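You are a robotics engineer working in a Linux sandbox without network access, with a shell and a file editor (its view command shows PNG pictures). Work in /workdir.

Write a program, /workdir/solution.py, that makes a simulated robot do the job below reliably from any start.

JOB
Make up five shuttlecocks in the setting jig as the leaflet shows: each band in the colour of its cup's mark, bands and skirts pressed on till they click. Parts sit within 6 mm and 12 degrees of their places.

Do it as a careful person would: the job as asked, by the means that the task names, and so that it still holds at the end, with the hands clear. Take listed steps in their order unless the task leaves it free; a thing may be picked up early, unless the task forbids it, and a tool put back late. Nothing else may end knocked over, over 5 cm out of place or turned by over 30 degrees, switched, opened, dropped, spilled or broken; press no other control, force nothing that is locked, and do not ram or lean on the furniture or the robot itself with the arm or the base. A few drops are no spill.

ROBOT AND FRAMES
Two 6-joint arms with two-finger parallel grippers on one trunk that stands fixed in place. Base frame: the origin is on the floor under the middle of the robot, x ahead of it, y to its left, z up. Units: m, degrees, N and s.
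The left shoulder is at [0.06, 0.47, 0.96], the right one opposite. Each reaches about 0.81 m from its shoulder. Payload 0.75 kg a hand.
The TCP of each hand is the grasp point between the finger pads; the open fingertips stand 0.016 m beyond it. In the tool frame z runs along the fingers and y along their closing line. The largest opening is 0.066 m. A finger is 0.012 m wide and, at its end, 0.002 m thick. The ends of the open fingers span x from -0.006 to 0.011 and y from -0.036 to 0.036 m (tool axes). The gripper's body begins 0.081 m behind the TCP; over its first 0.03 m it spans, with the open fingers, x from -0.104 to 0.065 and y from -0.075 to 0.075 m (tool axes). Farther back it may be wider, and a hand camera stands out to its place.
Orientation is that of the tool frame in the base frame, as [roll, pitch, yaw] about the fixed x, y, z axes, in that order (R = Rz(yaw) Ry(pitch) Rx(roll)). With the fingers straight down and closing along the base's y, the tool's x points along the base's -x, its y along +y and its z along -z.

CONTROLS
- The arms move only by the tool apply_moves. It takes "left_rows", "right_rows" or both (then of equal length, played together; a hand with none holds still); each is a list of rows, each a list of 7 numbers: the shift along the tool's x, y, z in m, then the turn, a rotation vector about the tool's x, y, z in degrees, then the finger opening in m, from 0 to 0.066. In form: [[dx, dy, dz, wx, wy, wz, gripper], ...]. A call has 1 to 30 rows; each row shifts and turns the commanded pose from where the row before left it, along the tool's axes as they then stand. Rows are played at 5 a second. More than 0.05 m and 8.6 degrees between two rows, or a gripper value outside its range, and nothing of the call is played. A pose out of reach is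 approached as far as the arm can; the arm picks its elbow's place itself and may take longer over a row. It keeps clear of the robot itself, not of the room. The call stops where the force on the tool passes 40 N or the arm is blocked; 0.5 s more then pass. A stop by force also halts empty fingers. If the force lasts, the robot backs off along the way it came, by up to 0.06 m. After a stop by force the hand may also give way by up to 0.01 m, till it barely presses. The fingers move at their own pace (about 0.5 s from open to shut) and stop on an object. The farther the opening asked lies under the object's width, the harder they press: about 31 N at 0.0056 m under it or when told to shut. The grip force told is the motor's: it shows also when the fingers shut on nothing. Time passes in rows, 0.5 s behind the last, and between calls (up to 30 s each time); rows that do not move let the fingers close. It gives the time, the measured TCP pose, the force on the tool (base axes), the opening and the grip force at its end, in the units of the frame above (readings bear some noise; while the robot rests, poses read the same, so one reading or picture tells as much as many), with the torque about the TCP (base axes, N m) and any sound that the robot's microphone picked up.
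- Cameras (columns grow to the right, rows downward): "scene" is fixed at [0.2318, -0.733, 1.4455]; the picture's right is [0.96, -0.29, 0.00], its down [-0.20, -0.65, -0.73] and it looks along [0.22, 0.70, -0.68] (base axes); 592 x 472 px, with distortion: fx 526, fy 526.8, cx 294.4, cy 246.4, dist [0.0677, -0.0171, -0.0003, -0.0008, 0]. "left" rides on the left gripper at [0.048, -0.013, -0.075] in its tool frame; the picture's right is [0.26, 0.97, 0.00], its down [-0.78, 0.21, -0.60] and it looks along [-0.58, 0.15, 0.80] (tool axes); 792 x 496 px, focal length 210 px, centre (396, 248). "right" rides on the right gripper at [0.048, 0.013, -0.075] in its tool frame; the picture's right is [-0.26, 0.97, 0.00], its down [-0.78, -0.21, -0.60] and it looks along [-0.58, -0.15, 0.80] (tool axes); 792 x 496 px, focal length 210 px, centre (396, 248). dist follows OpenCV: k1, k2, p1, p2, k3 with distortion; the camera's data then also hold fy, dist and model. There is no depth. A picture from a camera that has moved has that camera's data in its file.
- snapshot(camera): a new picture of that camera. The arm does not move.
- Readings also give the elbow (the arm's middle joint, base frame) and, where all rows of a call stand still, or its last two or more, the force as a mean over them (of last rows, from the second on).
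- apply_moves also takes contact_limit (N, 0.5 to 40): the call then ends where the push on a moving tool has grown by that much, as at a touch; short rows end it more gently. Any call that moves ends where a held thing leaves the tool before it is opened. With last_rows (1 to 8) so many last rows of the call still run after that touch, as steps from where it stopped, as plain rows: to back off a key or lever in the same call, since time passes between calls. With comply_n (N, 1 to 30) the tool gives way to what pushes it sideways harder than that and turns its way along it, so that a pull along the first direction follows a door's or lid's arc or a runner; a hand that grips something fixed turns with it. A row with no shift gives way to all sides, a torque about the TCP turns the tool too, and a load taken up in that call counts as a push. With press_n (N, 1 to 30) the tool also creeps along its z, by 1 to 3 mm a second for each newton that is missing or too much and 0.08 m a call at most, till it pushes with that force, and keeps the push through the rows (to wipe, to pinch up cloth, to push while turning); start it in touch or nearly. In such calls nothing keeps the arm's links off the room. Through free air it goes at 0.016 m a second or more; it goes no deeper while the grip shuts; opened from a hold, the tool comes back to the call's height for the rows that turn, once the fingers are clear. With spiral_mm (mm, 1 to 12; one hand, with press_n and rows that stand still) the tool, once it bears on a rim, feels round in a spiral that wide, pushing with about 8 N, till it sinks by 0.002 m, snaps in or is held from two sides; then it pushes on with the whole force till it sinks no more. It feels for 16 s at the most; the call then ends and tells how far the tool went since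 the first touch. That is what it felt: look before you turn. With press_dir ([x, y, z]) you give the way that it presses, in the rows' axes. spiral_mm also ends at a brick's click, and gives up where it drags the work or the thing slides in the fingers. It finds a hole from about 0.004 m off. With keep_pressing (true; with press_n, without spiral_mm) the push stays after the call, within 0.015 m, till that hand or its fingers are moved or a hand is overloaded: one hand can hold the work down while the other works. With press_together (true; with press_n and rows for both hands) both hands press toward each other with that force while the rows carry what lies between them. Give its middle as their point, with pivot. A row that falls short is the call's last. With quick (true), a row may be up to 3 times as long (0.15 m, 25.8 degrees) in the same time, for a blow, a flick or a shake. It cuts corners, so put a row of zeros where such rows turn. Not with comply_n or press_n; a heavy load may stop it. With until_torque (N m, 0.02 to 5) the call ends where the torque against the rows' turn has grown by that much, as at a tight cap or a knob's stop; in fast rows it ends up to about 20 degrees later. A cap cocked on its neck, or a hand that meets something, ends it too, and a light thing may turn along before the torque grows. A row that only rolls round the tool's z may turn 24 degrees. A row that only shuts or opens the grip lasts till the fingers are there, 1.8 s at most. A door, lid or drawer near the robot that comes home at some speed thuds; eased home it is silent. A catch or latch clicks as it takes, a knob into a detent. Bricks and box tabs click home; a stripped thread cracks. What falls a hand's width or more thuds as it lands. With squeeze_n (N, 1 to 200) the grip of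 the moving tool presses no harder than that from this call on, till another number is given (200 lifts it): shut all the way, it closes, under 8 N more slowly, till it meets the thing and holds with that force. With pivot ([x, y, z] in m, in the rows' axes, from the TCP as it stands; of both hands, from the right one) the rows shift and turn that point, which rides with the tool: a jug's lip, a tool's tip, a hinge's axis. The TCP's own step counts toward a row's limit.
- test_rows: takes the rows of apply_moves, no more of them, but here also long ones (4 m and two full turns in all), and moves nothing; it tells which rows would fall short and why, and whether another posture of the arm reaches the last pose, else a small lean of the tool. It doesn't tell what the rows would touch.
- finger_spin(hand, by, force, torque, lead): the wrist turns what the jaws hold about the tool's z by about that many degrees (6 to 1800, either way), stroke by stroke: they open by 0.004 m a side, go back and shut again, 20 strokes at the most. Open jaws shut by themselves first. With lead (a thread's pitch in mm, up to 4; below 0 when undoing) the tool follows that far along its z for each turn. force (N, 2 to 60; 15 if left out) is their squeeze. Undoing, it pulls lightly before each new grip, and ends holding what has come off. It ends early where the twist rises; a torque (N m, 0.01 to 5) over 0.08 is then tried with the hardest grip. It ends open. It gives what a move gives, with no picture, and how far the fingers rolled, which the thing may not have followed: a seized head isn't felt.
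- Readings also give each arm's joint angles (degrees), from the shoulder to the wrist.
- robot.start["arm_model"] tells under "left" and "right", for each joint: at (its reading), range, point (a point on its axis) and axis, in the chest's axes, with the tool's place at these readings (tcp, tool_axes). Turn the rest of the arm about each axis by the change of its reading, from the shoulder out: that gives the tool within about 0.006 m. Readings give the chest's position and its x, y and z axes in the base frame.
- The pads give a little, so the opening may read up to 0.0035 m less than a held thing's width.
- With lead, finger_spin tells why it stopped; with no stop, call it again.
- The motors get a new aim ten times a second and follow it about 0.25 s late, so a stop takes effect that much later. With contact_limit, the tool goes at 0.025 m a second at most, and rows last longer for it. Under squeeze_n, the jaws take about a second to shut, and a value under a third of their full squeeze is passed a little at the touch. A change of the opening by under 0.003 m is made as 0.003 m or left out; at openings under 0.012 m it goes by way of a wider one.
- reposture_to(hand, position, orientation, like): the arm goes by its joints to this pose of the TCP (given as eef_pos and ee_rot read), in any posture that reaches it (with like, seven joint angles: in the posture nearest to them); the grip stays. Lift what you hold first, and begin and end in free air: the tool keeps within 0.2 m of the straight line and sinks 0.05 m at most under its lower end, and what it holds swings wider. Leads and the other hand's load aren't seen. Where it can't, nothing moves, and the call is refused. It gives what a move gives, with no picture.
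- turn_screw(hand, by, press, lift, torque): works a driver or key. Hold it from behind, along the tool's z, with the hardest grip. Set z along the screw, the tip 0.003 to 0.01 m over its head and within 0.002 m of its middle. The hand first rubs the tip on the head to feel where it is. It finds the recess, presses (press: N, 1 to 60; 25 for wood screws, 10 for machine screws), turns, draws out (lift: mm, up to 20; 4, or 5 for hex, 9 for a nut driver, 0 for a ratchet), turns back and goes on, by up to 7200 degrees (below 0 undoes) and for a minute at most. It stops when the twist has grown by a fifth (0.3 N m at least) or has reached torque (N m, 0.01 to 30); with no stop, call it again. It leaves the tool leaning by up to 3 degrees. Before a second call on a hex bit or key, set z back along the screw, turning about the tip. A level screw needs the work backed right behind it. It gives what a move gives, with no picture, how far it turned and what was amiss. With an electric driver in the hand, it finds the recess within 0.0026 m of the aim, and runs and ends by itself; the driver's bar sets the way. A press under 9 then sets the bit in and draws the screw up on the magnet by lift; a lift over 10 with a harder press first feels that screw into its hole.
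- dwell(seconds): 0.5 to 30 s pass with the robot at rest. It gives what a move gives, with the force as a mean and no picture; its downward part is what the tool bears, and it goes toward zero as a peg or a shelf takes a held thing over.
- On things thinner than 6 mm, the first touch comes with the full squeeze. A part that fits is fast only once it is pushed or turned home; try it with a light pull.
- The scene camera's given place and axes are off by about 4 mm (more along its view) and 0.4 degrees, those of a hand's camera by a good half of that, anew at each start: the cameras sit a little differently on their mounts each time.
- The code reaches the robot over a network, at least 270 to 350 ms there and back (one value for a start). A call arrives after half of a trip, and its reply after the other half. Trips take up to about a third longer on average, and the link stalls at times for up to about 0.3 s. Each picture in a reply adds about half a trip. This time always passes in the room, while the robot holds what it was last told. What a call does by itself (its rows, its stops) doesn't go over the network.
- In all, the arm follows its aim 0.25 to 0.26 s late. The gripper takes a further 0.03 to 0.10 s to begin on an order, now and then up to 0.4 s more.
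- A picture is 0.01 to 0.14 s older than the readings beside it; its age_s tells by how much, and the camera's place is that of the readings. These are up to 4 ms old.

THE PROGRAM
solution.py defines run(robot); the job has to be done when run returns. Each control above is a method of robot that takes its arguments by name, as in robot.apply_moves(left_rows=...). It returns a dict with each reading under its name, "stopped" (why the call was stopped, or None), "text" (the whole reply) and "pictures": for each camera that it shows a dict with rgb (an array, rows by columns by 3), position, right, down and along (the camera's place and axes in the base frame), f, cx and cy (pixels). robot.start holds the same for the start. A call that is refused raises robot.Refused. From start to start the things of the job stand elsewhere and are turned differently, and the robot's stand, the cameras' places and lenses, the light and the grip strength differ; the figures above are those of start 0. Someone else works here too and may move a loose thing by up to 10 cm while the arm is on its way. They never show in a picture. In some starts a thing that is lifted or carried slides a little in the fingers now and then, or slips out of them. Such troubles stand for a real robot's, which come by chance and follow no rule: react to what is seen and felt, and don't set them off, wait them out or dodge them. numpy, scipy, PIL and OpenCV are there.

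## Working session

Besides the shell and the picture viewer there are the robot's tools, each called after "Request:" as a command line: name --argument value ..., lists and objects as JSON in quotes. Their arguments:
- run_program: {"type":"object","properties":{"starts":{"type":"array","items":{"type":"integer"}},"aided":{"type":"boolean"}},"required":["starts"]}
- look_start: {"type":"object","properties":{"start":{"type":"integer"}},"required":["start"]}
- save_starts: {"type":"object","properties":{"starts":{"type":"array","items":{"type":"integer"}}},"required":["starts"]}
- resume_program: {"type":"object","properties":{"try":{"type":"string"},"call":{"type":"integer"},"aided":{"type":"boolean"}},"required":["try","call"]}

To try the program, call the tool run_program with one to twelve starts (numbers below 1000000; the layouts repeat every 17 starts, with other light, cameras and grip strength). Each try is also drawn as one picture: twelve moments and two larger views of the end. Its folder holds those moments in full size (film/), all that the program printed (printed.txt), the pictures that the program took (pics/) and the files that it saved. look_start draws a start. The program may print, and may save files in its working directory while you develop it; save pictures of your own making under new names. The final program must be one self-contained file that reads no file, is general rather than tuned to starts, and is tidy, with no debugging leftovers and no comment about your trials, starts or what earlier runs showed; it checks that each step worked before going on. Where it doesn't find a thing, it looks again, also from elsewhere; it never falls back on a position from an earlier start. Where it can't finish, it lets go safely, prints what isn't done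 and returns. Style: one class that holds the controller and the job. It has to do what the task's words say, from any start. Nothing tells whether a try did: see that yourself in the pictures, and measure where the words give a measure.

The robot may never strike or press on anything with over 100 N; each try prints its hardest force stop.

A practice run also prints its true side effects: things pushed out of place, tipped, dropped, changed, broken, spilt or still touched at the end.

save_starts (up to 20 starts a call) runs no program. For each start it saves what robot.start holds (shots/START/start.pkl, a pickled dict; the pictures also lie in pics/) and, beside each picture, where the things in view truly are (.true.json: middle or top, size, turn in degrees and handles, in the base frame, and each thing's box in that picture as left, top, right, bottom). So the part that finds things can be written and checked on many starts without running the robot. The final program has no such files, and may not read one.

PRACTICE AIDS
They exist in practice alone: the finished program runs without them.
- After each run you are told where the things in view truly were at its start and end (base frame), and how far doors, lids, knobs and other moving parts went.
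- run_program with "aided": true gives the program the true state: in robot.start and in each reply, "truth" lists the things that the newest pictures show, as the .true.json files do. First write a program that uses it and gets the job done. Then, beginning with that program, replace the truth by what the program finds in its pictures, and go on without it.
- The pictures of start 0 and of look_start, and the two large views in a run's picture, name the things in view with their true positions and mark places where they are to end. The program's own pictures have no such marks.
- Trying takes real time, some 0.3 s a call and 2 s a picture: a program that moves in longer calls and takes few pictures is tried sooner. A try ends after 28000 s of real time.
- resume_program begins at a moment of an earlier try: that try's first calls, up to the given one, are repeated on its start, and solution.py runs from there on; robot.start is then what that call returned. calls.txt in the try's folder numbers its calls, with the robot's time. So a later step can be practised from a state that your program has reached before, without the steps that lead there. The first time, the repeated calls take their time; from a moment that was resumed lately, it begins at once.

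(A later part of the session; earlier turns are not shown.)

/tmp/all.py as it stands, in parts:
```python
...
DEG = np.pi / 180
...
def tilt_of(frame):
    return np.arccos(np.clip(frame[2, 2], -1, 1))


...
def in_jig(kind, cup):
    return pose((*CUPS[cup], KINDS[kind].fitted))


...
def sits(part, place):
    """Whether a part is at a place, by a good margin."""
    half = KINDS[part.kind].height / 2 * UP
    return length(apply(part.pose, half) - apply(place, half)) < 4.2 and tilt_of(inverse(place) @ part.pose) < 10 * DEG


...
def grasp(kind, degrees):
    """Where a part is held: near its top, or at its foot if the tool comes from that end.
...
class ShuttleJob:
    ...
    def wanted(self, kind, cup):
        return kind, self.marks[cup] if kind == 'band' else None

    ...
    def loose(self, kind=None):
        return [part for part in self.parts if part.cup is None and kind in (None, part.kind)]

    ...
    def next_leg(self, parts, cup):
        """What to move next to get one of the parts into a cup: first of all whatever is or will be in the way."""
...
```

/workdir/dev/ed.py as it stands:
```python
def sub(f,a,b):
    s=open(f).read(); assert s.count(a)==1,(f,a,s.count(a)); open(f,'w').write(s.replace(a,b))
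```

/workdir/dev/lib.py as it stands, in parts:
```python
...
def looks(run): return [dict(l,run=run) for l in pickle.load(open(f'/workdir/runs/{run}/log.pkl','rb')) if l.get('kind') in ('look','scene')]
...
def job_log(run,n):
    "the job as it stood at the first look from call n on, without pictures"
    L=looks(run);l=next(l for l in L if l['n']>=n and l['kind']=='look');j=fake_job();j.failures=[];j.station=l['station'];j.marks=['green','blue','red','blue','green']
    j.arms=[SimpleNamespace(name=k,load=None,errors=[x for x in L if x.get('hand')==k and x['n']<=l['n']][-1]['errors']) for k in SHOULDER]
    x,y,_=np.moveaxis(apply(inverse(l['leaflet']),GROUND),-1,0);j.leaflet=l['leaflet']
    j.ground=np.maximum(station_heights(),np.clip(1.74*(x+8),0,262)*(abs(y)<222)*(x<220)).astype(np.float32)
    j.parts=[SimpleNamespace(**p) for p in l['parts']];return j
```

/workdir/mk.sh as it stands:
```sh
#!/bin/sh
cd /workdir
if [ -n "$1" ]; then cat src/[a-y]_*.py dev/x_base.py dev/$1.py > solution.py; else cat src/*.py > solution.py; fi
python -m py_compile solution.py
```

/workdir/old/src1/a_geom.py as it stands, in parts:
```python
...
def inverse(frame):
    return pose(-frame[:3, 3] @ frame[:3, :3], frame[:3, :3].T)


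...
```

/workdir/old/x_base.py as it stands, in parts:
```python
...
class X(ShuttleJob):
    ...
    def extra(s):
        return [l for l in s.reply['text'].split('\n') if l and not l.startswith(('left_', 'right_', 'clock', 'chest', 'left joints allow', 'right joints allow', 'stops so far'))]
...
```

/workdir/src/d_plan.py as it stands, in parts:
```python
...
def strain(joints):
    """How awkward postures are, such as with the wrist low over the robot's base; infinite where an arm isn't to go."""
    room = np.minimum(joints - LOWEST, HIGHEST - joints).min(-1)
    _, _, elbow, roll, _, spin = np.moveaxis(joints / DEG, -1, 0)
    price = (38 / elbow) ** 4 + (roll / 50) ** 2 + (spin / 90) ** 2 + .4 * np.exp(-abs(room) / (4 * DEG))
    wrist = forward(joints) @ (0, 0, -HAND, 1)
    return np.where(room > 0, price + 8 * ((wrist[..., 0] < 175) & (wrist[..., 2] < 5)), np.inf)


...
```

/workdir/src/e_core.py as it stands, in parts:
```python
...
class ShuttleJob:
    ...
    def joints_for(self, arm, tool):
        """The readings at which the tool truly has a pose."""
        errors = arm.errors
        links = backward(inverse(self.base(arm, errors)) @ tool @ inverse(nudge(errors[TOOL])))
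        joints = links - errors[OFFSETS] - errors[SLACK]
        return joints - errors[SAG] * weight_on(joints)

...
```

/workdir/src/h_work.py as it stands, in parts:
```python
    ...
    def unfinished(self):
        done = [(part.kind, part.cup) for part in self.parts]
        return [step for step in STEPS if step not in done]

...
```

```bash
cd /workdir/dev && python j5.py 024 && cat > p5.py <<'E'
from lib import *
import lib
base=strain
def plan(run,extra):
    lib.strain=lambda q: base(q)+extra(q[...,2]/DEG)
    L=looks(run);n=next(l['n'] for l in L if l['tag']=='cork pick' or 'pick' in l['tag'])
    j=job_log(run,n);out=[]
    while j.unfinished() and len(out)<40:
        kind,cup=j.unfinished()[0]
        parts=[p for p in j.loose() if (p.kind,p.colour)==j.wanted(kind,cup)]
        p=next((p for p in parts if sits(p,in_jig(kind,cup))),None)
        if p: p.pose,p.cup=in_jig(kind,cup),cup;continue
        g=j.next_leg(parts,cup)
        if not g: out.append('NONE');break
        a,b=(j.joints_for(g.arm,t)/DEG for t in (g.tool,g.place@inverse(g.grasp.held)))
        out.append('%s%s %s g%.0f e%.0f>%.0f r%.0f>%.0f s%.0f>%.0f'%(g.part.kind[:3],'-' if g.cup is None else g.cup,g.arm.name[0],180-tilt_of(g.grasp.held)/DEG,a[2],b[2],a[3],b[3],a[5],b[5]));g.part.pose=g.place
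    return out
for run in sys.argv[1:]:
    A=plan(run,lambda e:0);B=plan(run,lambda e:(34/e)**12)
    print(run,len(A),len(B));print('   -',[a for a in A if a not in B]);print('   +',[b for b in B if b not in A]);print('   left',[b for b in B if min(map(int,b.split()[3][1:].split('>')))<36],flush=True)
E
export OMP_NUM_THREADS=1; (timeout 500 python p5.py 039_start255 039_start254 039_start256 039_start258 035_start198 > /tmp/a.txt 2>&1 & timeout 500 python p5.py 039_start261 039_start262 039_start263 039_start268 > /tmp/b.txt 2>&1; wait); cat /tmp/a.txt /tmp/b.txt
```

```text
cork e<34  28 retry  4 fail 3 go>5  1 jump>5  4 | g<9 207 retry  5 fail 0 go>5  1 jump>5  2
cork e<40  20 retry  0 fail 0 go>5  1 jump>5  1 | g<16  40 retry  0 fail 0 go>5  1 jump>5  0
cork e<48 128 retry  5 fail 1 go>5  2 jump>5  1 | g<22  63 retry  2 fail 0 go>5  1 jump>5  0
cork e<60 123 retry  6 fail 1 go>5  0 jump>5  0 | g<28  38 retry  5 fail 1 go>5  0 jump>5  0
cork e<150 103 retry  5 fail 0 go>5  0 jump>5  1 | g<60  54 retry  8 fail 4 go>5  1 jump>5  5
band e<34  36 retry  3 fail 3 go>5  2 jump>5  1 noclick 15 | g<9 112 retry  3 fail 0 go>5  1 jump>5  1 noclick 23
band e<40  69 retry  3 fail 0 go>5  3 jump>5  1 noclick 13 | g<16  67 retry  1 fail 0 go>5  1 jump>5  1 noclick 10
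band e<48 133 retry  7 fail 0 go>5  1 jump>5  2 noclick 40 | g<22  89 retry  7 fail 0 go>5  0 jump>5  1 noclick 32
band e<60 107 retry  8 fail 1 go>5  0 jump>5  0 noclick 37 | g<28 121 retry 11 fail 2 go>5  1 jump>5  0 noclick 39
band e<150 111 retry  5 fail 0 go>5  0 jump>5  0 noclick 35 | g<60  66 retry  4 fail 2 go>5  3 jump>5  1 noclick 36
skirt e<34  18 retry  0 fail 1 go>5  3 jump>5  2 | g<9 100 retry  7 fail 4 go>5  2 jump>5  0
skirt e<40 100 retry 12 fail 6 go>5  3 jump>5  7 | g<16  31 retry  1 fail 0 go>5  0 jump>5  0
skirt e<48  69 retry  3 fail 3 go>5  0 jump>5  0 | g<22  81 retry  8 fail 0 go>5  1 jump>5  3
skirt e<60  50 retry  1 fail 3 go>5  0 jump>5  0 | g<28   9 retry  0 fail 0 go>5  0 jump>5  0
skirt e<150  68 retry  2 fail 2 go>5  0 jump>5  0 | g<60  84 retry  2 fail 11 go>5  3 jump>5  6
cone e<34  17 retry  0 fail 0 go>5  5 jump>5  2 | g<9  81 retry  1 fail 0 go>5  0 jump>5  3
cone e<40  42 retry  0 fail 0 go>5  2 jump>5  7 | g<16  54 retry  0 fail 0 go>5  0 jump>5  5
cone e<48  72 retry  0 fail 0 go>5  2 jump>5  6 | g<22  63 retry  0 fail 0 go>5  1 jump>5  7
cone e<60  69 retry  1 fail 0 go>5  0 jump>5  7 | g<28  34 retry  0 fail 0 go>5  4 jump>5  2
cone e<150 100 retry  0 fail 0 go>5  0 jump>5  2 | g<60  68 retry  0 fail 0 go>5  4 jump>5  7
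039_start255 24 24
   - ['ban0 l g27 e31>85 r1>-22 s-5>36', 'cor4 r g27 e33>80 r-2>-0 s4>1', 'ban2 r g27 e104>36 r41>-0 s-121>0', 'ski- l g21 e81>38 r-2>-1 s3>2', 'ski4 r g27 e34>78 r-0>-0 s0>1']
   + ['ban0 l g33 e43>87 r2>-48 s-5>74', 'cor4 r g33 e44>82 r-2>42 s4>-65', 'ban2 r g33 e93>46 r34>0 s-137>0', 'ski- l g27 e86>49 r-4>-2 s5>2', 'ski4 r g33 e45>83 r-0>21 s0>-32']
   left []
039_start254 26 27
   - ['con0 l g21 e38>74 r0>0 s0>-0', 'cor3 l g33 e83>31 r47>-4 s-101>8', 'cor4 r g27 e37>54 r-0>-4 s-10>-1', 'ban- r g15 e95>37 r-3>-3 s-5>-5', 'ban2 l g27 e39>51 r18>2 s-38>-3', 'con3 r g33 e58>34 r-1>2 s-7>-12']
   + ['con0 l g27 e49>80 r1>1 s-0>-1', 'cor3 r g33 e47>36 r2>3 s-12>-13', 'cor- l g8 e75>63 r-1>-0 s7>2', 'cor4 r g33 e47>61 r2>-4 s-12>-1', 'ban- r g21 e99>38 r22>-3 s-54>-3', 'ban2 l g27 e52>51 r-11>2 s23>-3', 'con3 r g40 e64>47 r27>5 s-45>-15']
   left []
039_start256 24 24
   - ['con- r g8 e106>46 r-0>-1 s-8>-5', 'con0 l g8 e49>67 r-0>1 s3>-7', 'ban1 l g27 e43>47 r-5>30 s9>-94', 'ban2 r g8 e121>34 r0>-2 s-8>0', 'ban3 r g0 e109>50 r-2>-2 s2>-5']
   + ['con- r g8 e106>55 r-0>-1 s-8>-6', 'con0 l g15 e51>75 r-1>2 s2>-7', 'ban1 l g27 e43>47 r5>30 s-11>-94', 'ban2 r g15 e123>48 r29>-2 s-77>0', 'ban3 r g8 e116>61 r-3>-1 s2>-6']
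   left []
039_start258 25 27
   - ['cor3 r g33 e31>44 r3>8 s-2>-9', 'ban2 l g27 e38>51 r21>6 s-39>-5', 'ban3 r g27 e95>33 r-43>5 s86>-7', 'con- r g21 e58>44 r1>-5 s3>18', 'con1 l g21 e43>60 r3>1 s0>5', 'con2 r g48 e60>34 r-59>2 s85>-0', 'con3 r g33 e96>42 r-39>7 s125>-8']
   + ['cor3 r g33 e52>44 r6>8 s-7>-9', 'cor- l g8 e75>63 r2>3 s6>1', 'ban2 l g27 e44>51 r4>6 s-2>-5', 'ban3 r g33 e81>44 r-40>8 s118>-9', 'con- r g15 e107>43 r3>2 s-4>-1', 'con1 l g27 e44>68 r4>0 s-2>7', 'con- r g21 e58>53 r1>2 s3>-1', 'con2 l g27 e44>49 r4>5 s-2>-4', 'con3 r g33 e53>42 r-5>7 s12>-8']
   left ['con0 l g27 e35>80 r5>4 s-3>-2']
035_start198 23 23
   - ['ban0 l g27 e32>85 r-4>6 s-1>-17']
   + ['ban0 l g33 e43>85 r-4>43 s-1>-78']
   left []
039_start261 23 23
   - ['ski2 l g33 e96>37 r39>0 s-114>-7']
   + ['ski2 l g40 e82>48 r34>3 s-130>-10']
   left ['ban1 r g15 e108>35 r-1>-2 s-5>-2']
039_start262 24 26
   - ['cor- l g15 e63>48 r-56>6 s112>37', 'cor4 r g33 e31>64 r9>-12 s-3>31', 'ban4 r g15 e82>39 r3>6 s11>2', 'con2 r g48 e58>34 r-48>9 s112>-2']
   + ['cor- l g15 e63>49 r-56>-13 s112>-33', 'cor- l g8 e74>63 r-2>-4 s-5>5', 'cor4 r g27 e43>58 r1>6 s14>2', 'ban4 r g21 e88>49 r-0>6 s15>2', 'con- r g21 e69>52 r2>8 s13>-2', 'con2 l g27 e44>48 r-3>-2 s2>-1']
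   left ['cor3 l g33 e81>30 r39>-8 s-112>10']
039_start263 23 24
   - ['ski3 l g40 e86>37 r-38>-8 s139>10', 'ski2 l g21 e96>40 r1>0 s-4>-3']
   + ['ski- l g21 e96>40 r1>0 s-4>-3', 'ski3 r g15 e49>69 r5>15 s-0>-39', 'ski2 l g21 e111>40 r-30>0 s61>-3']
   left []
039_start268 25 26
   - ['con0 l g33 e33>85 r-1>18 s-4>-32', 'cor3 l g33 e84>33 r44>-7 s-101>8', 'con- r g21 e65>41 r7>-3 s-5>20', 'con1 l g21 e44>61 r-4>-6 s1>6', 'con4 r g40 e30>69 r11>-23 s-7>41']
   + ['con0 l g40 e45>88 r1>49 s-6>-75', 'cor3 r g33 e50>41 r9>-4 s-5>16', 'cor- l g8 e75>64 r-2>-4 s-8>2', 'con- r g21 e65>51 r7>4 s-5>2', 'con1 l g27 e45>68 r-2>-7 s-1>7', 'con4 r g48 e38>65 r40>-56 s-44>92']
   left []
```

```bash
cd /workdir/dev && sed -i 's|(34/e)\*\*12|(32.5/e)**24|' p5.py && export OMP_NUM_THREADS=1; (timeout 500 python p5.py 039_start255 039_start254 039_start256 039_start258 035_start198 > /tmp/a.txt 2>&1 & timeout 500 python p5.py 039_start261 039_start262 039_start263 039_start268 035_start204 > /tmp/b.txt 2>&1; wait); cat /tmp/a.txt /tmp/b.txt
```

```text
039_start255 24 24
   - ['ban0 l g27 e31>85 r1>-22 s-5>36', 'ski4 r g27 e34>78 r-0>-0 s0>1']
   + ['ban0 l g33 e43>87 r2>-48 s-5>74', 'ski4 r g33 e45>83 r-0>21 s0>-32']
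   left ['cor4 r g27 e33>80 r-2>-0 s4>1']
039_start254 26 27
   - ['con0 l g21 e38>74 r0>0 s0>-0', 'cor3 l g33 e83>31 r47>-4 s-101>8', 'con3 r g33 e58>34 r-1>2 s-7>-12']
   + ['con0 l g27 e49>80 r1>1 s-0>-1', 'cor3 r g33 e47>36 r2>3 s-12>-13', 'cor- l g8 e75>63 r-1>-0 s7>2', 'con3 r g40 e64>47 r27>5 s-45>-15']
   left []
039_start256 24 24
   - ['ban2 r g8 e121>34 r0>-2 s-8>0']
   + ['ban2 r g15 e123>48 r29>-2 s-77>0']
   left []
039_start258 25 26
   - ['cor3 r g33 e31>44 r3>8 s-2>-9', 'ban3 r g27 e95>33 r-43>5 s86>-7']
   + ['cor3 r g33 e52>44 r6>8 s-7>-9', 'cor- l g8 e75>63 r2>3 s6>1', 'ban3 r g33 e81>44 r-40>8 s118>-9']
   left ['con0 l g27 e35>80 r5>4 s-3>-2', 'con2 r g48 e60>34 r-59>2 s85>-0']
035_start198 23 23
   - ['ban0 l g27 e32>85 r-4>6 s-1>-17']
   + ['ban0 l g33 e43>85 r-4>43 s-1>-78']
   left []
039_start261 23 23
   - []
   + []
   left ['ban1 r g15 e108>35 r-1>-2 s-5>-2']
039_start262 24 27
   - ['cor3 l g33 e81>30 r39>-8 s-112>10', 'cor4 r g33 e31>64 r9>-12 s-3>31', 'con2 r g48 e58>34 r-48>9 s112>-2']
   + ['cor- l g0 e75>65 r-3>-3 s0>-4', 'cor3 r g33 e31>43 r9>-0 s-3>13', 'cor- l g8 e74>63 r-2>-4 s-5>5', 'cor4 r g27 e43>58 r1>6 s14>2', 'con- r g15 e62>42 r4>7 s11>-1', 'con2 l g27 e44>48 r-3>-2 s2>-1']
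   left ['cor3 r g33 e31>43 r9>-0 s-3>13']
039_start263 23 23
   - []
   + []
   left []
039_start268 25 25
   - ['con4 r g40 e30>69 r11>-23 s-7>41']
   + ['con4 r g48 e38>65 r40>-56 s-44>92']
   left ['con0 l g33 e33>85 r-1>18 s-4>-32', 'cor3 l g33 e84>33 r44>-7 s-101>8']
035_start204 24 24
   - ['ban0 l g27 e31>85 r1>-22 s-4>36', 'ski4 r g27 e34>78 r-0>-0 s0>0']
   + ['ban0 l g33 e43>87 r2>-48 s-5>74', 'ski4 r g33 e45>83 r0>21 s0>-32']
   left ['cor4 r g27 e33>80 r-2>-0 s3>0']
```

```bash
cd /workdir/dev && sed -i 's|(32.5/e)\*\*24|np.interp(e,(31,34),(3,0))|' p5.py && export OMP_NUM_THREADS=1; (timeout 500 python p5.py 039_start255 039_start254 035_start198 > /tmp/a.txt 2>&1 & timeout 500 python p5.py 039_start262 039_start268 039_start258 > /tmp/b.txt 2>&1; wait); cat /tmp/a.txt /tmp/b.txt; PYTHONPATH=. python - <<'E'
from ed import sub
sub('../src/d_plan.py','''    price = (38 / elbow) ** 4 + (roll / 50) ** 2 + (spin / 90) ** 2 + .4 * np.exp(-abs(room) / (4 * DEG))
''','''    stretch = (38 / elbow) ** 4 + np.interp(elbow, (31, 34), (3, 0))
    price = stretch + (roll / 50) ** 2 + (spin / 90) ** 2 + .4 * np.exp(-abs(room) / (4 * DEG))
''')
E
cd ..
./mk.sh x6 && awk 'length>120' src/*.py
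```

```text
039_start255 24 24
   - ['ban0 l g27 e31>85 r1>-22 s-5>36', 'cor4 r g27 e33>80 r-2>-0 s4>1', 'ski4 r g27 e34>78 r-0>-0 s0>1']
   + ['ban0 l g33 e43>87 r2>-48 s-5>74', 'cor4 r g33 e44>82 r-2>42 s4>-65', 'ski4 r g33 e45>83 r-0>21 s0>-32']
   left []
039_start254 26 27
   - ['cor3 l g33 e83>31 r47>-4 s-101>8']
   + ['cor3 r g33 e47>36 r2>3 s-12>-13', 'cor- l g8 e75>63 r-1>-0 s7>2']
   left ['con3 r g33 e58>34 r-1>2 s-7>-12']
035_start198 23 23
   - ['ban0 l g27 e32>85 r-4>6 s-1>-17']
   + ['ban0 l g33 e43>85 r-4>43 s-1>-78']
   left []
039_start262 24 26
   - ['cor4 r g33 e31>64 r9>-12 s-3>31', 'con2 r g48 e58>34 r-48>9 s112>-2']
   + ['cor- l g8 e74>63 r-2>-4 s-5>5', 'cor4 r g27 e43>58 r1>6 s14>2', 'con- r g15 e62>42 r4>7 s11>-1', 'con2 l g27 e44>48 r-3>-2 s2>-1']
   left ['cor3 l g33 e81>30 r39>-8 s-112>10']
039_start268 25 26
   - ['con0 l g33 e33>85 r-1>18 s-4>-32', 'cor3 l g33 e84>33 r44>-7 s-101>8', 'con4 r g40 e30>69 r11>-23 s-7>41']
   + ['con0 l g40 e45>88 r1>49 s-6>-75', 'cor3 r g33 e50>41 r9>-4 s-5>16', 'cor- l g8 e75>64 r-2>-4 s-8>2', 'con4 r g48 e38>65 r40>-56 s-44>92']
   left []
039_start258 25 26
   - ['cor3 r g33 e31>44 r3>8 s-2>-9', 'ban3 r g27 e95>33 r-43>5 s86>-7']
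   + ['cor3 r g33 e52>44 r6>8 s-7>-9', 'cor- l g8 e75>63 r2>3 s6>1', 'ban3 r g33 e81>44 r-40>8 s118>-9']
   left ['con0 l g27 e35>80 r5>4 s-3>-2', 'con2 r g48 e60>34 r-59>2 s85>-0']
```

Request:
run_program --starts '[288,289,292,296,300,302,306,298]'

```text
start 288: the program ran to its end; ended at 2658 s after 1017 calls; force stops 0; side effects: none; picture: runs/041_start288/film.png
truly, at the start (base frame, m): blank cork middle [0.437, 0.279, 0.763], turned -173.0 degrees; setting cone middle [0.583, -0.367, 0.775], turned -59.0 degrees; blank cork middle [0.435, 0.218, 0.757], turned -90.0 degrees; setting cone middle [0.489, -0.016, 0.775], turned 92.0 degrees; blank cork middle [0.435, 0.17, 0.757], turned -90.0 degrees; setting cone middle [0.665, -0.076, 0.775], turned -167.0 degrees; blank cork middle [0.435, 0.122, 0.757], turned -90.0 degrees; setting cone middle [0.688, -0.367, 0.775], turned -131.0 degrees; blank cork middle [0.435, 0.074, 0.757], turned -90.0 degrees; setting cone middle [0.587, -0.229, 0.775], turned -128.0 degrees; green speed band middle [0.435, -0.12, 0.759], turned 90.0 degrees; glued skirt middle [0.5, 0.358, 0.781], turned 90.0 degrees; blue speed band middle [0.435, -0.024, 0.759], turned 90.0 degrees; glued skirt middle [0.59, 0.358, 0.781], turned 90.0 degrees; red speed band middle [0.435, -0.216, 0.759], turned 90.0 degrees; glued skirt middle [0.455, 0.442, 0.781], turned 90.0 degrees
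truly, at the end (base frame, m): setting cone middle [0.565, 0.07, 0.817], turned -10.0 degrees; setting cone middle [0.565, 0.238, 0.816], turned 117.0 degrees; setting cone middle [0.565, -0.098, 0.816], turned -60.0 degrees; setting cone middle [0.565, -0.014, 0.817], turned -94.0 degrees; setting cone middle [0.565, 0.154, 0.817], turned -92.0 degrees; green speed band middle [0.565, -0.098, 0.768], turned 79.0 degrees; glued skirt middle [0.565, 0.154, 0.799], turned 98.0 degrees; glued skirt middle [0.565, 0.07, 0.799], turned 69.0 degrees; glued skirt middle [0.565, 0.238, 0.799], turned 65.0 degrees; glued skirt middle [0.565, -0.098, 0.799], turned 127.0 degrees; green speed band middle [0.565, 0.238, 0.768], turned 138.0 degrees; glued skirt middle [0.565, -0.014, 0.799], turned -3.0 degrees; used frame middle [0.486, -0.513, 0.757], turned 70.0 degrees; used cork middle [0.477, -0.538, 0.753], turned 70.0 degrees; used cork middle [0.595, -0.468, 0.753], turned -55.0 degrees; used cork middle [0.452, -0.617, 0.753], turned -70.0 degrees
All five shuttlecocks are made up.
calls 1017 clock 2657.8 cpu 104 real 4532 MB 356

start 289: the program ran to its end; ended at 2821 s after 1092 calls; force stops 0; side effects: none; picture: runs/041_start289/film.png
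truly, at the start (base frame, m): blank cork middle [0.385, 0.216, 0.757], turned -90.0 degrees; setting cone middle [0.596, -0.178, 0.775], turned 155.0 degrees; blank cork middle [0.385, 0.168, 0.757], turned -90.0 degrees; setting cone middle [0.568, -0.29, 0.775], turned -10.0 degrees; blank cork middle [0.385, 0.12, 0.757], turned -90.0 degrees; setting cone middle [0.45, -0.42, 0.775], turned -102.0 degrees; blank cork middle [0.385, 0.072, 0.757], turned -90.0 degrees; setting cone middle [0.446, -0.029, 0.775], turned -48.0 degrees; blank cork middle [0.385, 0.024, 0.757], turned -90.0 degrees; setting cone middle [0.497, -0.321, 0.775], turned -50.0 degrees; green speed band middle [0.385, -0.17, 0.759], turned 90.0 degrees; glued skirt middle [0.478, 0.265, 0.76], turned 47.0 degrees; blue speed band middle [0.385, -0.074, 0.759], turned 90.0 degrees; glued skirt middle [0.54, 0.308, 0.781], turned 90.0 degrees; red speed band middle [0.385, -0.266, 0.759], turned 90.0 degrees; glued skirt middle [0.405, 0.392, 0.781], turned 90.0 degrees
truly, at the end (base frame, m): setting cone middle [0.515, 0.104, 0.817], turned 14.0 degrees; setting cone middle [0.515, -0.148, 0.816], turned -78.0 degrees; setting cone middle [0.515, 0.188, 0.816], turned -37.0 degrees; setting cone middle [0.515, -0.064, 0.816], turned -27.0 degrees; glued skirt middle [0.515, -0.064, 0.799], turned -65.0 degrees; glued skirt middle [0.515, 0.02, 0.799], turned 83.0 degrees; glued skirt middle [0.515, 0.104, 0.799], turned 49.0 degrees; glued skirt middle [0.515, 0.188, 0.799], turned 61.0 degrees; green speed band middle [0.515, 0.188, 0.768], turned 82.0 degrees; glued skirt middle [0.515, -0.148, 0.799], turned 34.0 degrees; used frame middle [0.436, -0.563, 0.757], turned 70.0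 degrees; used cork middle [0.427, -0.588, 0.753], turned 70.0 degrees; used cork middle [0.545, -0.518, 0.753], turned -55.0 degrees; used frame middle [0.56, -0.539, 0.757], turned -55.0 degrees; red tape gun middle [0.514, 0.584, 0.769], turned 10.0 degrees; used cork middle [0.402, -0.667, 0.753], turned -70.0 degrees
All five shuttlecocks are made up.
calls 1092 clock 2820.7 cpu 132 real 4727 MB 356

start 292: the program ran to its end; ended at 2556 s after 1045 calls; force stops 0; side effects: none; picture: runs/041_start292/film.png
truly, at the start (base frame, m): blank cork middle [0.435, 0.266, 0.757], turned -90.0 degrees; setting cone middle [0.669, 0.177, 0.775], turned 62.0 degrees; blank cork middle [0.435, 0.218, 0.757], turned -90.0 degrees; setting cone middle [0.377, -0.277, 0.775], turned 101.0 degrees; blank cork middle [0.435, 0.17, 0.757], turned -90.0 degrees; setting cone middle [0.663, -0.051, 0.775], turned 115.0 degrees; blank cork middle [0.435, 0.122, 0.757], turned -90.0 degrees; setting cone middle [0.692, -0.275, 0.775], turned 158.0 degrees; blank cork middle [0.435, 0.074, 0.757], turned -90.0 degrees; setting cone middle [0.45, -0.323, 0.775], turned -146.0 degrees; green speed band middle [0.435, -0.12, 0.759], turned 90.0 degrees; glued skirt middle [0.5, 0.358, 0.781], turned 90.0 degrees; blue speed band middle [0.435, -0.024, 0.759], turned 90.0 degrees; glued skirt middle [0.59, 0.358, 0.781], turned 90.0 degrees; red speed band middle [0.435, -0.216, 0.759], turned 90.0 degrees; glued skirt middle [0.455, 0.442, 0.781], turned 90.0 degrees
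truly, at the end (base frame, m): setting cone middle [0.565, 0.238, 0.817], turned 61.0 degrees; setting cone middle [0.565, 0.07, 0.817], turned 137.0 degrees; setting cone middle [0.565, -0.098, 0.816], turned 67.0 degrees; setting cone middle [0.565, -0.014, 0.816], turned -165.0 degrees; setting cone middle [0.565, 0.154, 0.817], turned -110.0 degrees; green speed band middle [0.565, -0.098, 0.768], turned 84.0 degrees; glued skirt middle [0.565, 0.154, 0.799], turned 103.0 degrees; blue speed band middle [0.565, 0.154, 0.768], turned -174.0 degrees; glued skirt middle [0.565, 0.07, 0.799], turned 64.0 degrees; red speed band middle [0.565, 0.07, 0.768], turned 119.0 degrees; glued skirt middle [0.565, 0.238, 0.799], turned 65.0 degrees; blue speed band middle [0.565, -0.014, 0.768], turned 176.0 degrees; glued skirt middle [0.565, -0.098, 0.799], turned 119.0 degrees; green speed band middle [0.565, 0.238, 0.768], turned 138.0 degrees; glued skirt middle [0.565, -0.014, 0.799], turned 81.0 degrees; used frame middle [0.486, -0.513, 0.757], turned 70.0 degrees
All five shuttlecocks are made up.
calls 1045 clock 2555.9 cpu 90 real 4273 MB 354

start 296: the program ran to its end; ended at 2898 s after 1132 calls; force stops 0; side effects: none; picture: runs/041_start296/film.png
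truly, at the start (base frame, m): blank cork middle [0.435, 0.266, 0.757], turned -90.0 degrees; setting cone middle [0.376, 0.033, 0.775], turned -13.0 degrees; blank cork middle [0.435, 0.218, 0.757], turned -90.0 degrees; setting cone middle [0.598, -0.274, 0.775], turned -154.0 degrees; blank cork middle [0.435, 0.17, 0.757], turned -90.0 degrees; setting cone middle [0.695, -0.171, 0.775], turned -97.0 degrees; blank cork middle [0.435, 0.122, 0.757], turned -90.0 degrees; setting cone middle [0.606, -0.173, 0.775], turned -11.0 degrees; blank cork middle [0.435, 0.075, 0.759], turned -177.0 degrees; setting cone middle [0.51, -0.152, 0.775], turned 100.0 degrees; green speed band middle [0.435, -0.12, 0.759], turned 90.0 degrees; glued skirt middle [0.5, 0.358, 0.781], turned 90.0 degrees; blue speed band middle [0.435, -0.024, 0.759], turned 90.0 degrees; glued skirt middle [0.59, 0.358, 0.781], turned 90.0 degrees; red speed band middle [0.435, -0.216, 0.759], turned 90.0 degrees; glued skirt middle [0.455, 0.442, 0.781], turned 90.0 degrees
truly, at the end (base frame, m): setting cone middle [0.565, 0.238, 0.817], turned 11.0 degrees; setting cone middle [0.565, 0.07, 0.817], turned -106.0 degrees; setting cone middle [0.565, -0.098, 0.817], turned -107.0 degrees; setting cone middle [0.565, -0.014, 0.817], turned -11.0 degrees; setting cone middle [0.565, 0.154, 0.817], turned 124.0 degrees; green speed band middle [0.565, -0.098, 0.768], turned 92.0 degrees; glued skirt middle [0.565, 0.154, 0.799], turned -142.0 degrees; glued skirt middle [0.565, 0.07, 0.799], turned 61.0 degrees; red speed band middle [0.565, 0.07, 0.768], turned 102.0 degrees; glued skirt middle [0.565, 0.238, 0.799], turned 67.0 degrees; blue speed band middle [0.565, -0.014, 0.768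], turned 164.0 degrees; glued skirt middle [0.565, -0.098, 0.799], turned 105.0 degrees; green speed band middle [0.565, 0.238, 0.768], turned 126.0 degrees; glued skirt middle [0.565, -0.014, 0.799], turned -8.0 degrees; used frame middle [0.486, -0.513, 0.757], turned 70.0 degrees; used cork middle [0.477, -0.538, 0.753], turned 70.0 degrees
All five shuttlecocks are made up.
calls 1132 clock 2897.6 cpu 147 real 4797 MB 359

start 300: the program ran to its end; ended at 2402 s after 947 calls; force stops 0; side effects: none; picture: runs/041_start300/film.png
truly, at the start (base frame, m): blank cork middle [0.385, 0.216, 0.757], turned -90.0 degrees; setting cone middle [0.699, -0.345, 0.775], turned 23.0 degrees; blank cork middle [0.385, 0.168, 0.757], turned -90.0 degrees; setting cone middle [0.452, -0.296, 0.775], turned 135.0 degrees; blank cork middle [0.385, 0.12, 0.757], turned -90.0 degrees; setting cone middle [0.554, -0.229, 0.775], turned -142.0 degrees; blank cork middle [0.385, 0.072, 0.757], turned -90.0 degrees; setting cone middle [0.709, -0.42, 0.775], turned -35.0 degrees; blank cork middle [0.385, 0.024, 0.757], turned -90.0 degrees; setting cone middle [0.568, -0.316, 0.775], turned -35.0 degrees; green speed band middle [0.385, -0.17, 0.759], turned 90.0 degrees; glued skirt middle [0.45, 0.308, 0.781], turned 90.0 degrees; blue speed band middle [0.385, -0.074, 0.759], turned 90.0 degrees; glued skirt middle [0.54, 0.308, 0.781], turned 90.0 degrees; red speed band middle [0.385, -0.266, 0.759], turned 90.0 degrees; glued skirt middle [0.405, 0.392, 0.781], turned 90.0 degrees
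truly, at the end (base frame, m): setting cone middle [0.515, 0.02, 0.817], turned 59.0 degrees; setting cone middle [0.515, 0.104, 0.816], turned 159.0 degrees; setting cone middle [0.515, 0.188, 0.816], turned -94.0 degrees; setting cone middle [0.515, -0.148, 0.816], turned 1.0 degrees; setting cone middle [0.515, -0.064, 0.816], turned -12.0 degrees; green speed band middle [0.515, -0.148, 0.768], turned 80.0 degrees; glued skirt middle [0.515, -0.064, 0.799], turned -35.0 degrees; blue speed band middle [0.515, 0.104, 0.768], turned 178.0 degrees; glued skirt middle [0.515, 0.104, 0.799], turned 46.0 degrees; red speed band middle [0.515, 0.02, 0.768], turned -149.0 degrees; glued skirt middle [0.515, 0.188, 0.799], turned 78.0 degrees; blue speed band middle [0.515, -0.064, 0.768], turned 101.0 degrees; glued skirt middle [0.515, 0.02, 0.799], turned 42.0 degrees; green speed band middle [0.515, 0.188, 0.768], turned 152.0 degrees; glued skirt middle [0.515, -0.148, 0.799], turned 38.0 degrees; used frame middle [0.436, -0.563, 0.757], turned 70.0 degrees
All five shuttlecocks are made up.
calls 947 clock 2401.5 cpu 87 real 4114 MB 356

start 302: the program ran to its end; ended at 2532 s after 1010 calls; force stops 0; side effects: none; picture: runs/041_start302/film.png
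truly, at the start (base frame, m): blank cork middle [0.434, 0.279, 0.763], turned 32.0 degrees; setting cone middle [0.675, -0.302, 0.775], turned 64.0 degrees; blank cork middle [0.435, 0.218, 0.757], turned -90.0 degrees; setting cone middle [0.68, -0.107, 0.775], turned -76.0 degrees; blank cork middle [0.435, 0.17, 0.757], turned -90.0 degrees; setting cone middle [0.563, -0.18, 0.775], turned -37.0 degrees; blank cork middle [0.435, 0.122, 0.757], turned -90.0 degrees; setting cone middle [0.505, -0.069, 0.775], turned -140.0 degrees; blank cork middle [0.435, 0.074, 0.757], turned -90.0 degrees; setting cone middle [0.553, -0.309, 0.775], turned -8.0 degrees; green speed band middle [0.435, -0.12, 0.759], turned 90.0 degrees; glued skirt middle [0.5, 0.358, 0.781], turned 90.0 degrees; blue speed band middle [0.435, -0.024, 0.759], turned 90.0 degrees; glued skirt middle [0.59, 0.358, 0.781], turned 90.0 degrees; red speed band middle [0.435, -0.216, 0.759], turned 90.0 degrees; glued skirt middle [0.455, 0.442, 0.781], turned 90.0 degrees
truly, at the end (base frame, m): setting cone middle [0.565, -0.014, 0.817], turned 88.0 degrees; setting cone middle [0.566, -0.099, 0.817], turned -112.0 degrees; setting cone middle [0.565, 0.154, 0.817], turned 0.0 degrees; setting cone middle [0.565, 0.238, 0.816], turned -92.0 degrees; setting cone middle [0.565, 0.07, 0.816], turned 41.0 degrees; glued skirt middle [0.565, 0.154, 0.799], turned 109.0 degrees; blue speed band middle [0.565, 0.154, 0.768], turned 177.0 degrees; glued skirt middle [0.565, 0.07, 0.799], turned 63.0 degrees; glued skirt middle [0.565, 0.238, 0.799], turned 66.0 degrees; glued skirt middle [0.566, -0.099, 0.799], turned 125.0 degrees; green speed band middle [0.565, 0.238, 0.768], turned 138.0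 degrees; glued skirt middle [0.565, -0.014, 0.799], turned -5.0 degrees; used frame middle [0.486, -0.513, 0.757], turned 70.0 degrees; used cork middle [0.477, -0.538, 0.753], turned 70.0 degrees; used cork middle [0.595, -0.468, 0.753], turned -55.0 degrees; used cork middle [0.452, -0.617, 0.753], turned -70.0 degrees
All five shuttlecocks are made up.
calls 1010 clock 2531.6 cpu 104 real 4191 MB 356

start 306: the program ran to its end; ended at 2411 s after 961 calls; force stops 0; side effects: none; picture: runs/041_start306/film.png
truly, at the start (base frame, m): blank cork middle [0.385, 0.216, 0.757], turned -90.0 degrees; setting cone middle [0.596, -0.178, 0.775], turned 155.0 degrees; blank cork middle [0.385, 0.168, 0.757], turned -90.0 degrees; setting cone middle [0.568, -0.29, 0.775], turned -10.0 degrees; blank cork middle [0.385, 0.12, 0.757], turned -90.0 degrees; setting cone middle [0.45, -0.42, 0.775], turned -102.0 degrees; blank cork middle [0.385, 0.072, 0.757], turned -90.0 degrees; setting cone middle [0.446, -0.029, 0.775], turned -48.0 degrees; blank cork middle [0.385, 0.024, 0.757], turned -90.0 degrees; setting cone middle [0.497, -0.321, 0.775], turned -50.0 degrees; green speed band middle [0.385, -0.17, 0.759], turned 90.0 degrees; glued skirt middle [0.478, 0.265, 0.76], turned 47.0 degrees; blue speed band middle [0.385, -0.074, 0.759], turned 90.0 degrees; glued skirt middle [0.54, 0.308, 0.781], turned 90.0 degrees; red speed band middle [0.385, -0.266, 0.759], turned 90.0 degrees; glued skirt middle [0.405, 0.392, 0.781], turned 90.0 degrees
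truly, at the end (base frame, m): setting cone middle [0.515, 0.02, 0.816], turned 131.0 degrees; setting cone middle [0.515, 0.104, 0.816], turned 13.0 degrees; setting cone middle [0.515, -0.148, 0.816], turned -78.0 degrees; setting cone middle [0.515, 0.188, 0.816], turned -36.0 degrees; setting cone middle [0.515, -0.064, 0.817], turned -15.0 degrees; glued skirt middle [0.515, -0.064, 0.799], turned -179.0 degrees; blue speed band middle [0.515, 0.104, 0.768], turned 173.0 degrees; glued skirt middle [0.515, 0.02, 0.799], turned 79.0 degrees; red speed band middle [0.515, 0.02, 0.768], turned 27.0 degrees; glued skirt middle [0.515, 0.104, 0.799], turned 36.0 degrees; blue speed band middle [0.515, -0.064, 0.768], turned 94.0 degrees; glued skirt middle [0.515, 0.188, 0.799], turned 62.0 degrees; green speed band middle [0.515, 0.188, 0.768], turned 89.0 degrees; glued skirt middle [0.515, -0.148, 0.799], turned 49.0 degrees; used frame middle [0.436, -0.563, 0.757], turned 70.0 degrees; used cork middle [0.427, -0.588, 0.753], turned 70.0 degrees
All five shuttlecocks are made up.
calls 961 clock 2410.4 cpu 102 real 4021 MB 356

start 298: the program ran to its end; ended at 2437 s after 1007 calls; force stops 0; side effects: none; picture: runs/041_start298/film.png
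truly, at the start (base frame, m): blank cork middle [0.335, 0.166, 0.757], turned -90.0 degrees; setting cone middle [0.562, 0.003, 0.775], turned 139.0 degrees; blank cork middle [0.335, 0.118, 0.757], turned -90.0 degrees; setting cone middle [0.523, -0.38, 0.775], turned 63.0 degrees; blank cork middle [0.335, 0.07, 0.757], turned -90.0 degrees; setting cone middle [0.554, -0.134, 0.775], turned -34.0 degrees; blank cork middle [0.335, 0.022, 0.757], turned -90.0 degrees; setting cone middle [0.458, -0.287, 0.775], turned 165.0 degrees; blank cork middle [0.335, -0.026, 0.757], turned -90.0 degrees; setting cone middle [0.53, -0.065, 0.775], turned 93.0 degrees; green speed band middle [0.335, -0.22, 0.759], turned 90.0 degrees; glued skirt middle [0.4, 0.258, 0.781], turned 90.0 degrees; blue speed band middle [0.335, -0.124, 0.759], turned 90.0 degrees; glued skirt middle [0.49, 0.258, 0.781], turned 90.0 degrees; red speed band middle [0.335, -0.316, 0.759], turned 90.0 degrees; glued skirt middle [0.355, 0.342, 0.781], turned 90.0 degrees
truly, at the end (base frame, m): setting cone middle [0.465, -0.198, 0.816], turned 104.0 degrees; setting cone middle [0.465, -0.03, 0.816], turned 98.0 degrees; setting cone middle [0.465, 0.054, 0.817], turned -58.0 degrees; setting cone middle [0.464, 0.138, 0.816], turned -159.0 degrees; setting cone middle [0.465, -0.114, 0.817], turned 95.0 degrees; green speed band middle [0.465, -0.198, 0.768], turned 80.0 degrees; glued skirt middle [0.465, 0.054, 0.799], turned 58.0 degrees; blue speed band middle [0.465, 0.054, 0.768], turned 174.0 degrees; glued skirt middle [0.465, -0.114, 0.799], turned 98.0 degrees; red speed band middle [0.465, -0.03, 0.768], turned 107.0 degrees; glued skirt middle [0.465, 0.138, 0.799], turned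 84.0 degrees; blue speed band middle [0.465, -0.114, 0.768], turned 92.0 degrees; glued skirt middle [0.465, -0.03, 0.799], turned 76.0 degrees; green speed band middle [0.465, 0.138, 0.768], turned 76.0 degrees; glued skirt middle [0.465, -0.198, 0.799], turned 37.0 degrees; red tape gun middle [0.464, 0.534, 0.769], turned 10.0 degrees
All five shuttlecocks are made up.
calls 1007 clock 2436.7 cpu 95 real 4068 MB 356
```

```bash
cd /workdir; ./mk.sh; wc -l solution.py; grep -n "print(" solution.py; python -c "import ast;ast.parse(open('solution.py').read())"; grep -n "open(\|np.save\|imwrite\|pickle" solution.py | head; cp solution.py old/solution_042.py; ls runs | tail -10
```

```text
1716 solution.py
1702:                print(f'The {arm.name} arm could not be parked: {error}')
1706:        print(f'Not done: {", ".join(left)}.' if left else 'All five shuttlecocks are made up.')
1714:        print(f'Giving up: {error}')
040_start283
040_start285
041_start288
041_start289
041_start292
041_start296
041_start298
041_start300
041_start302
041_start306
```

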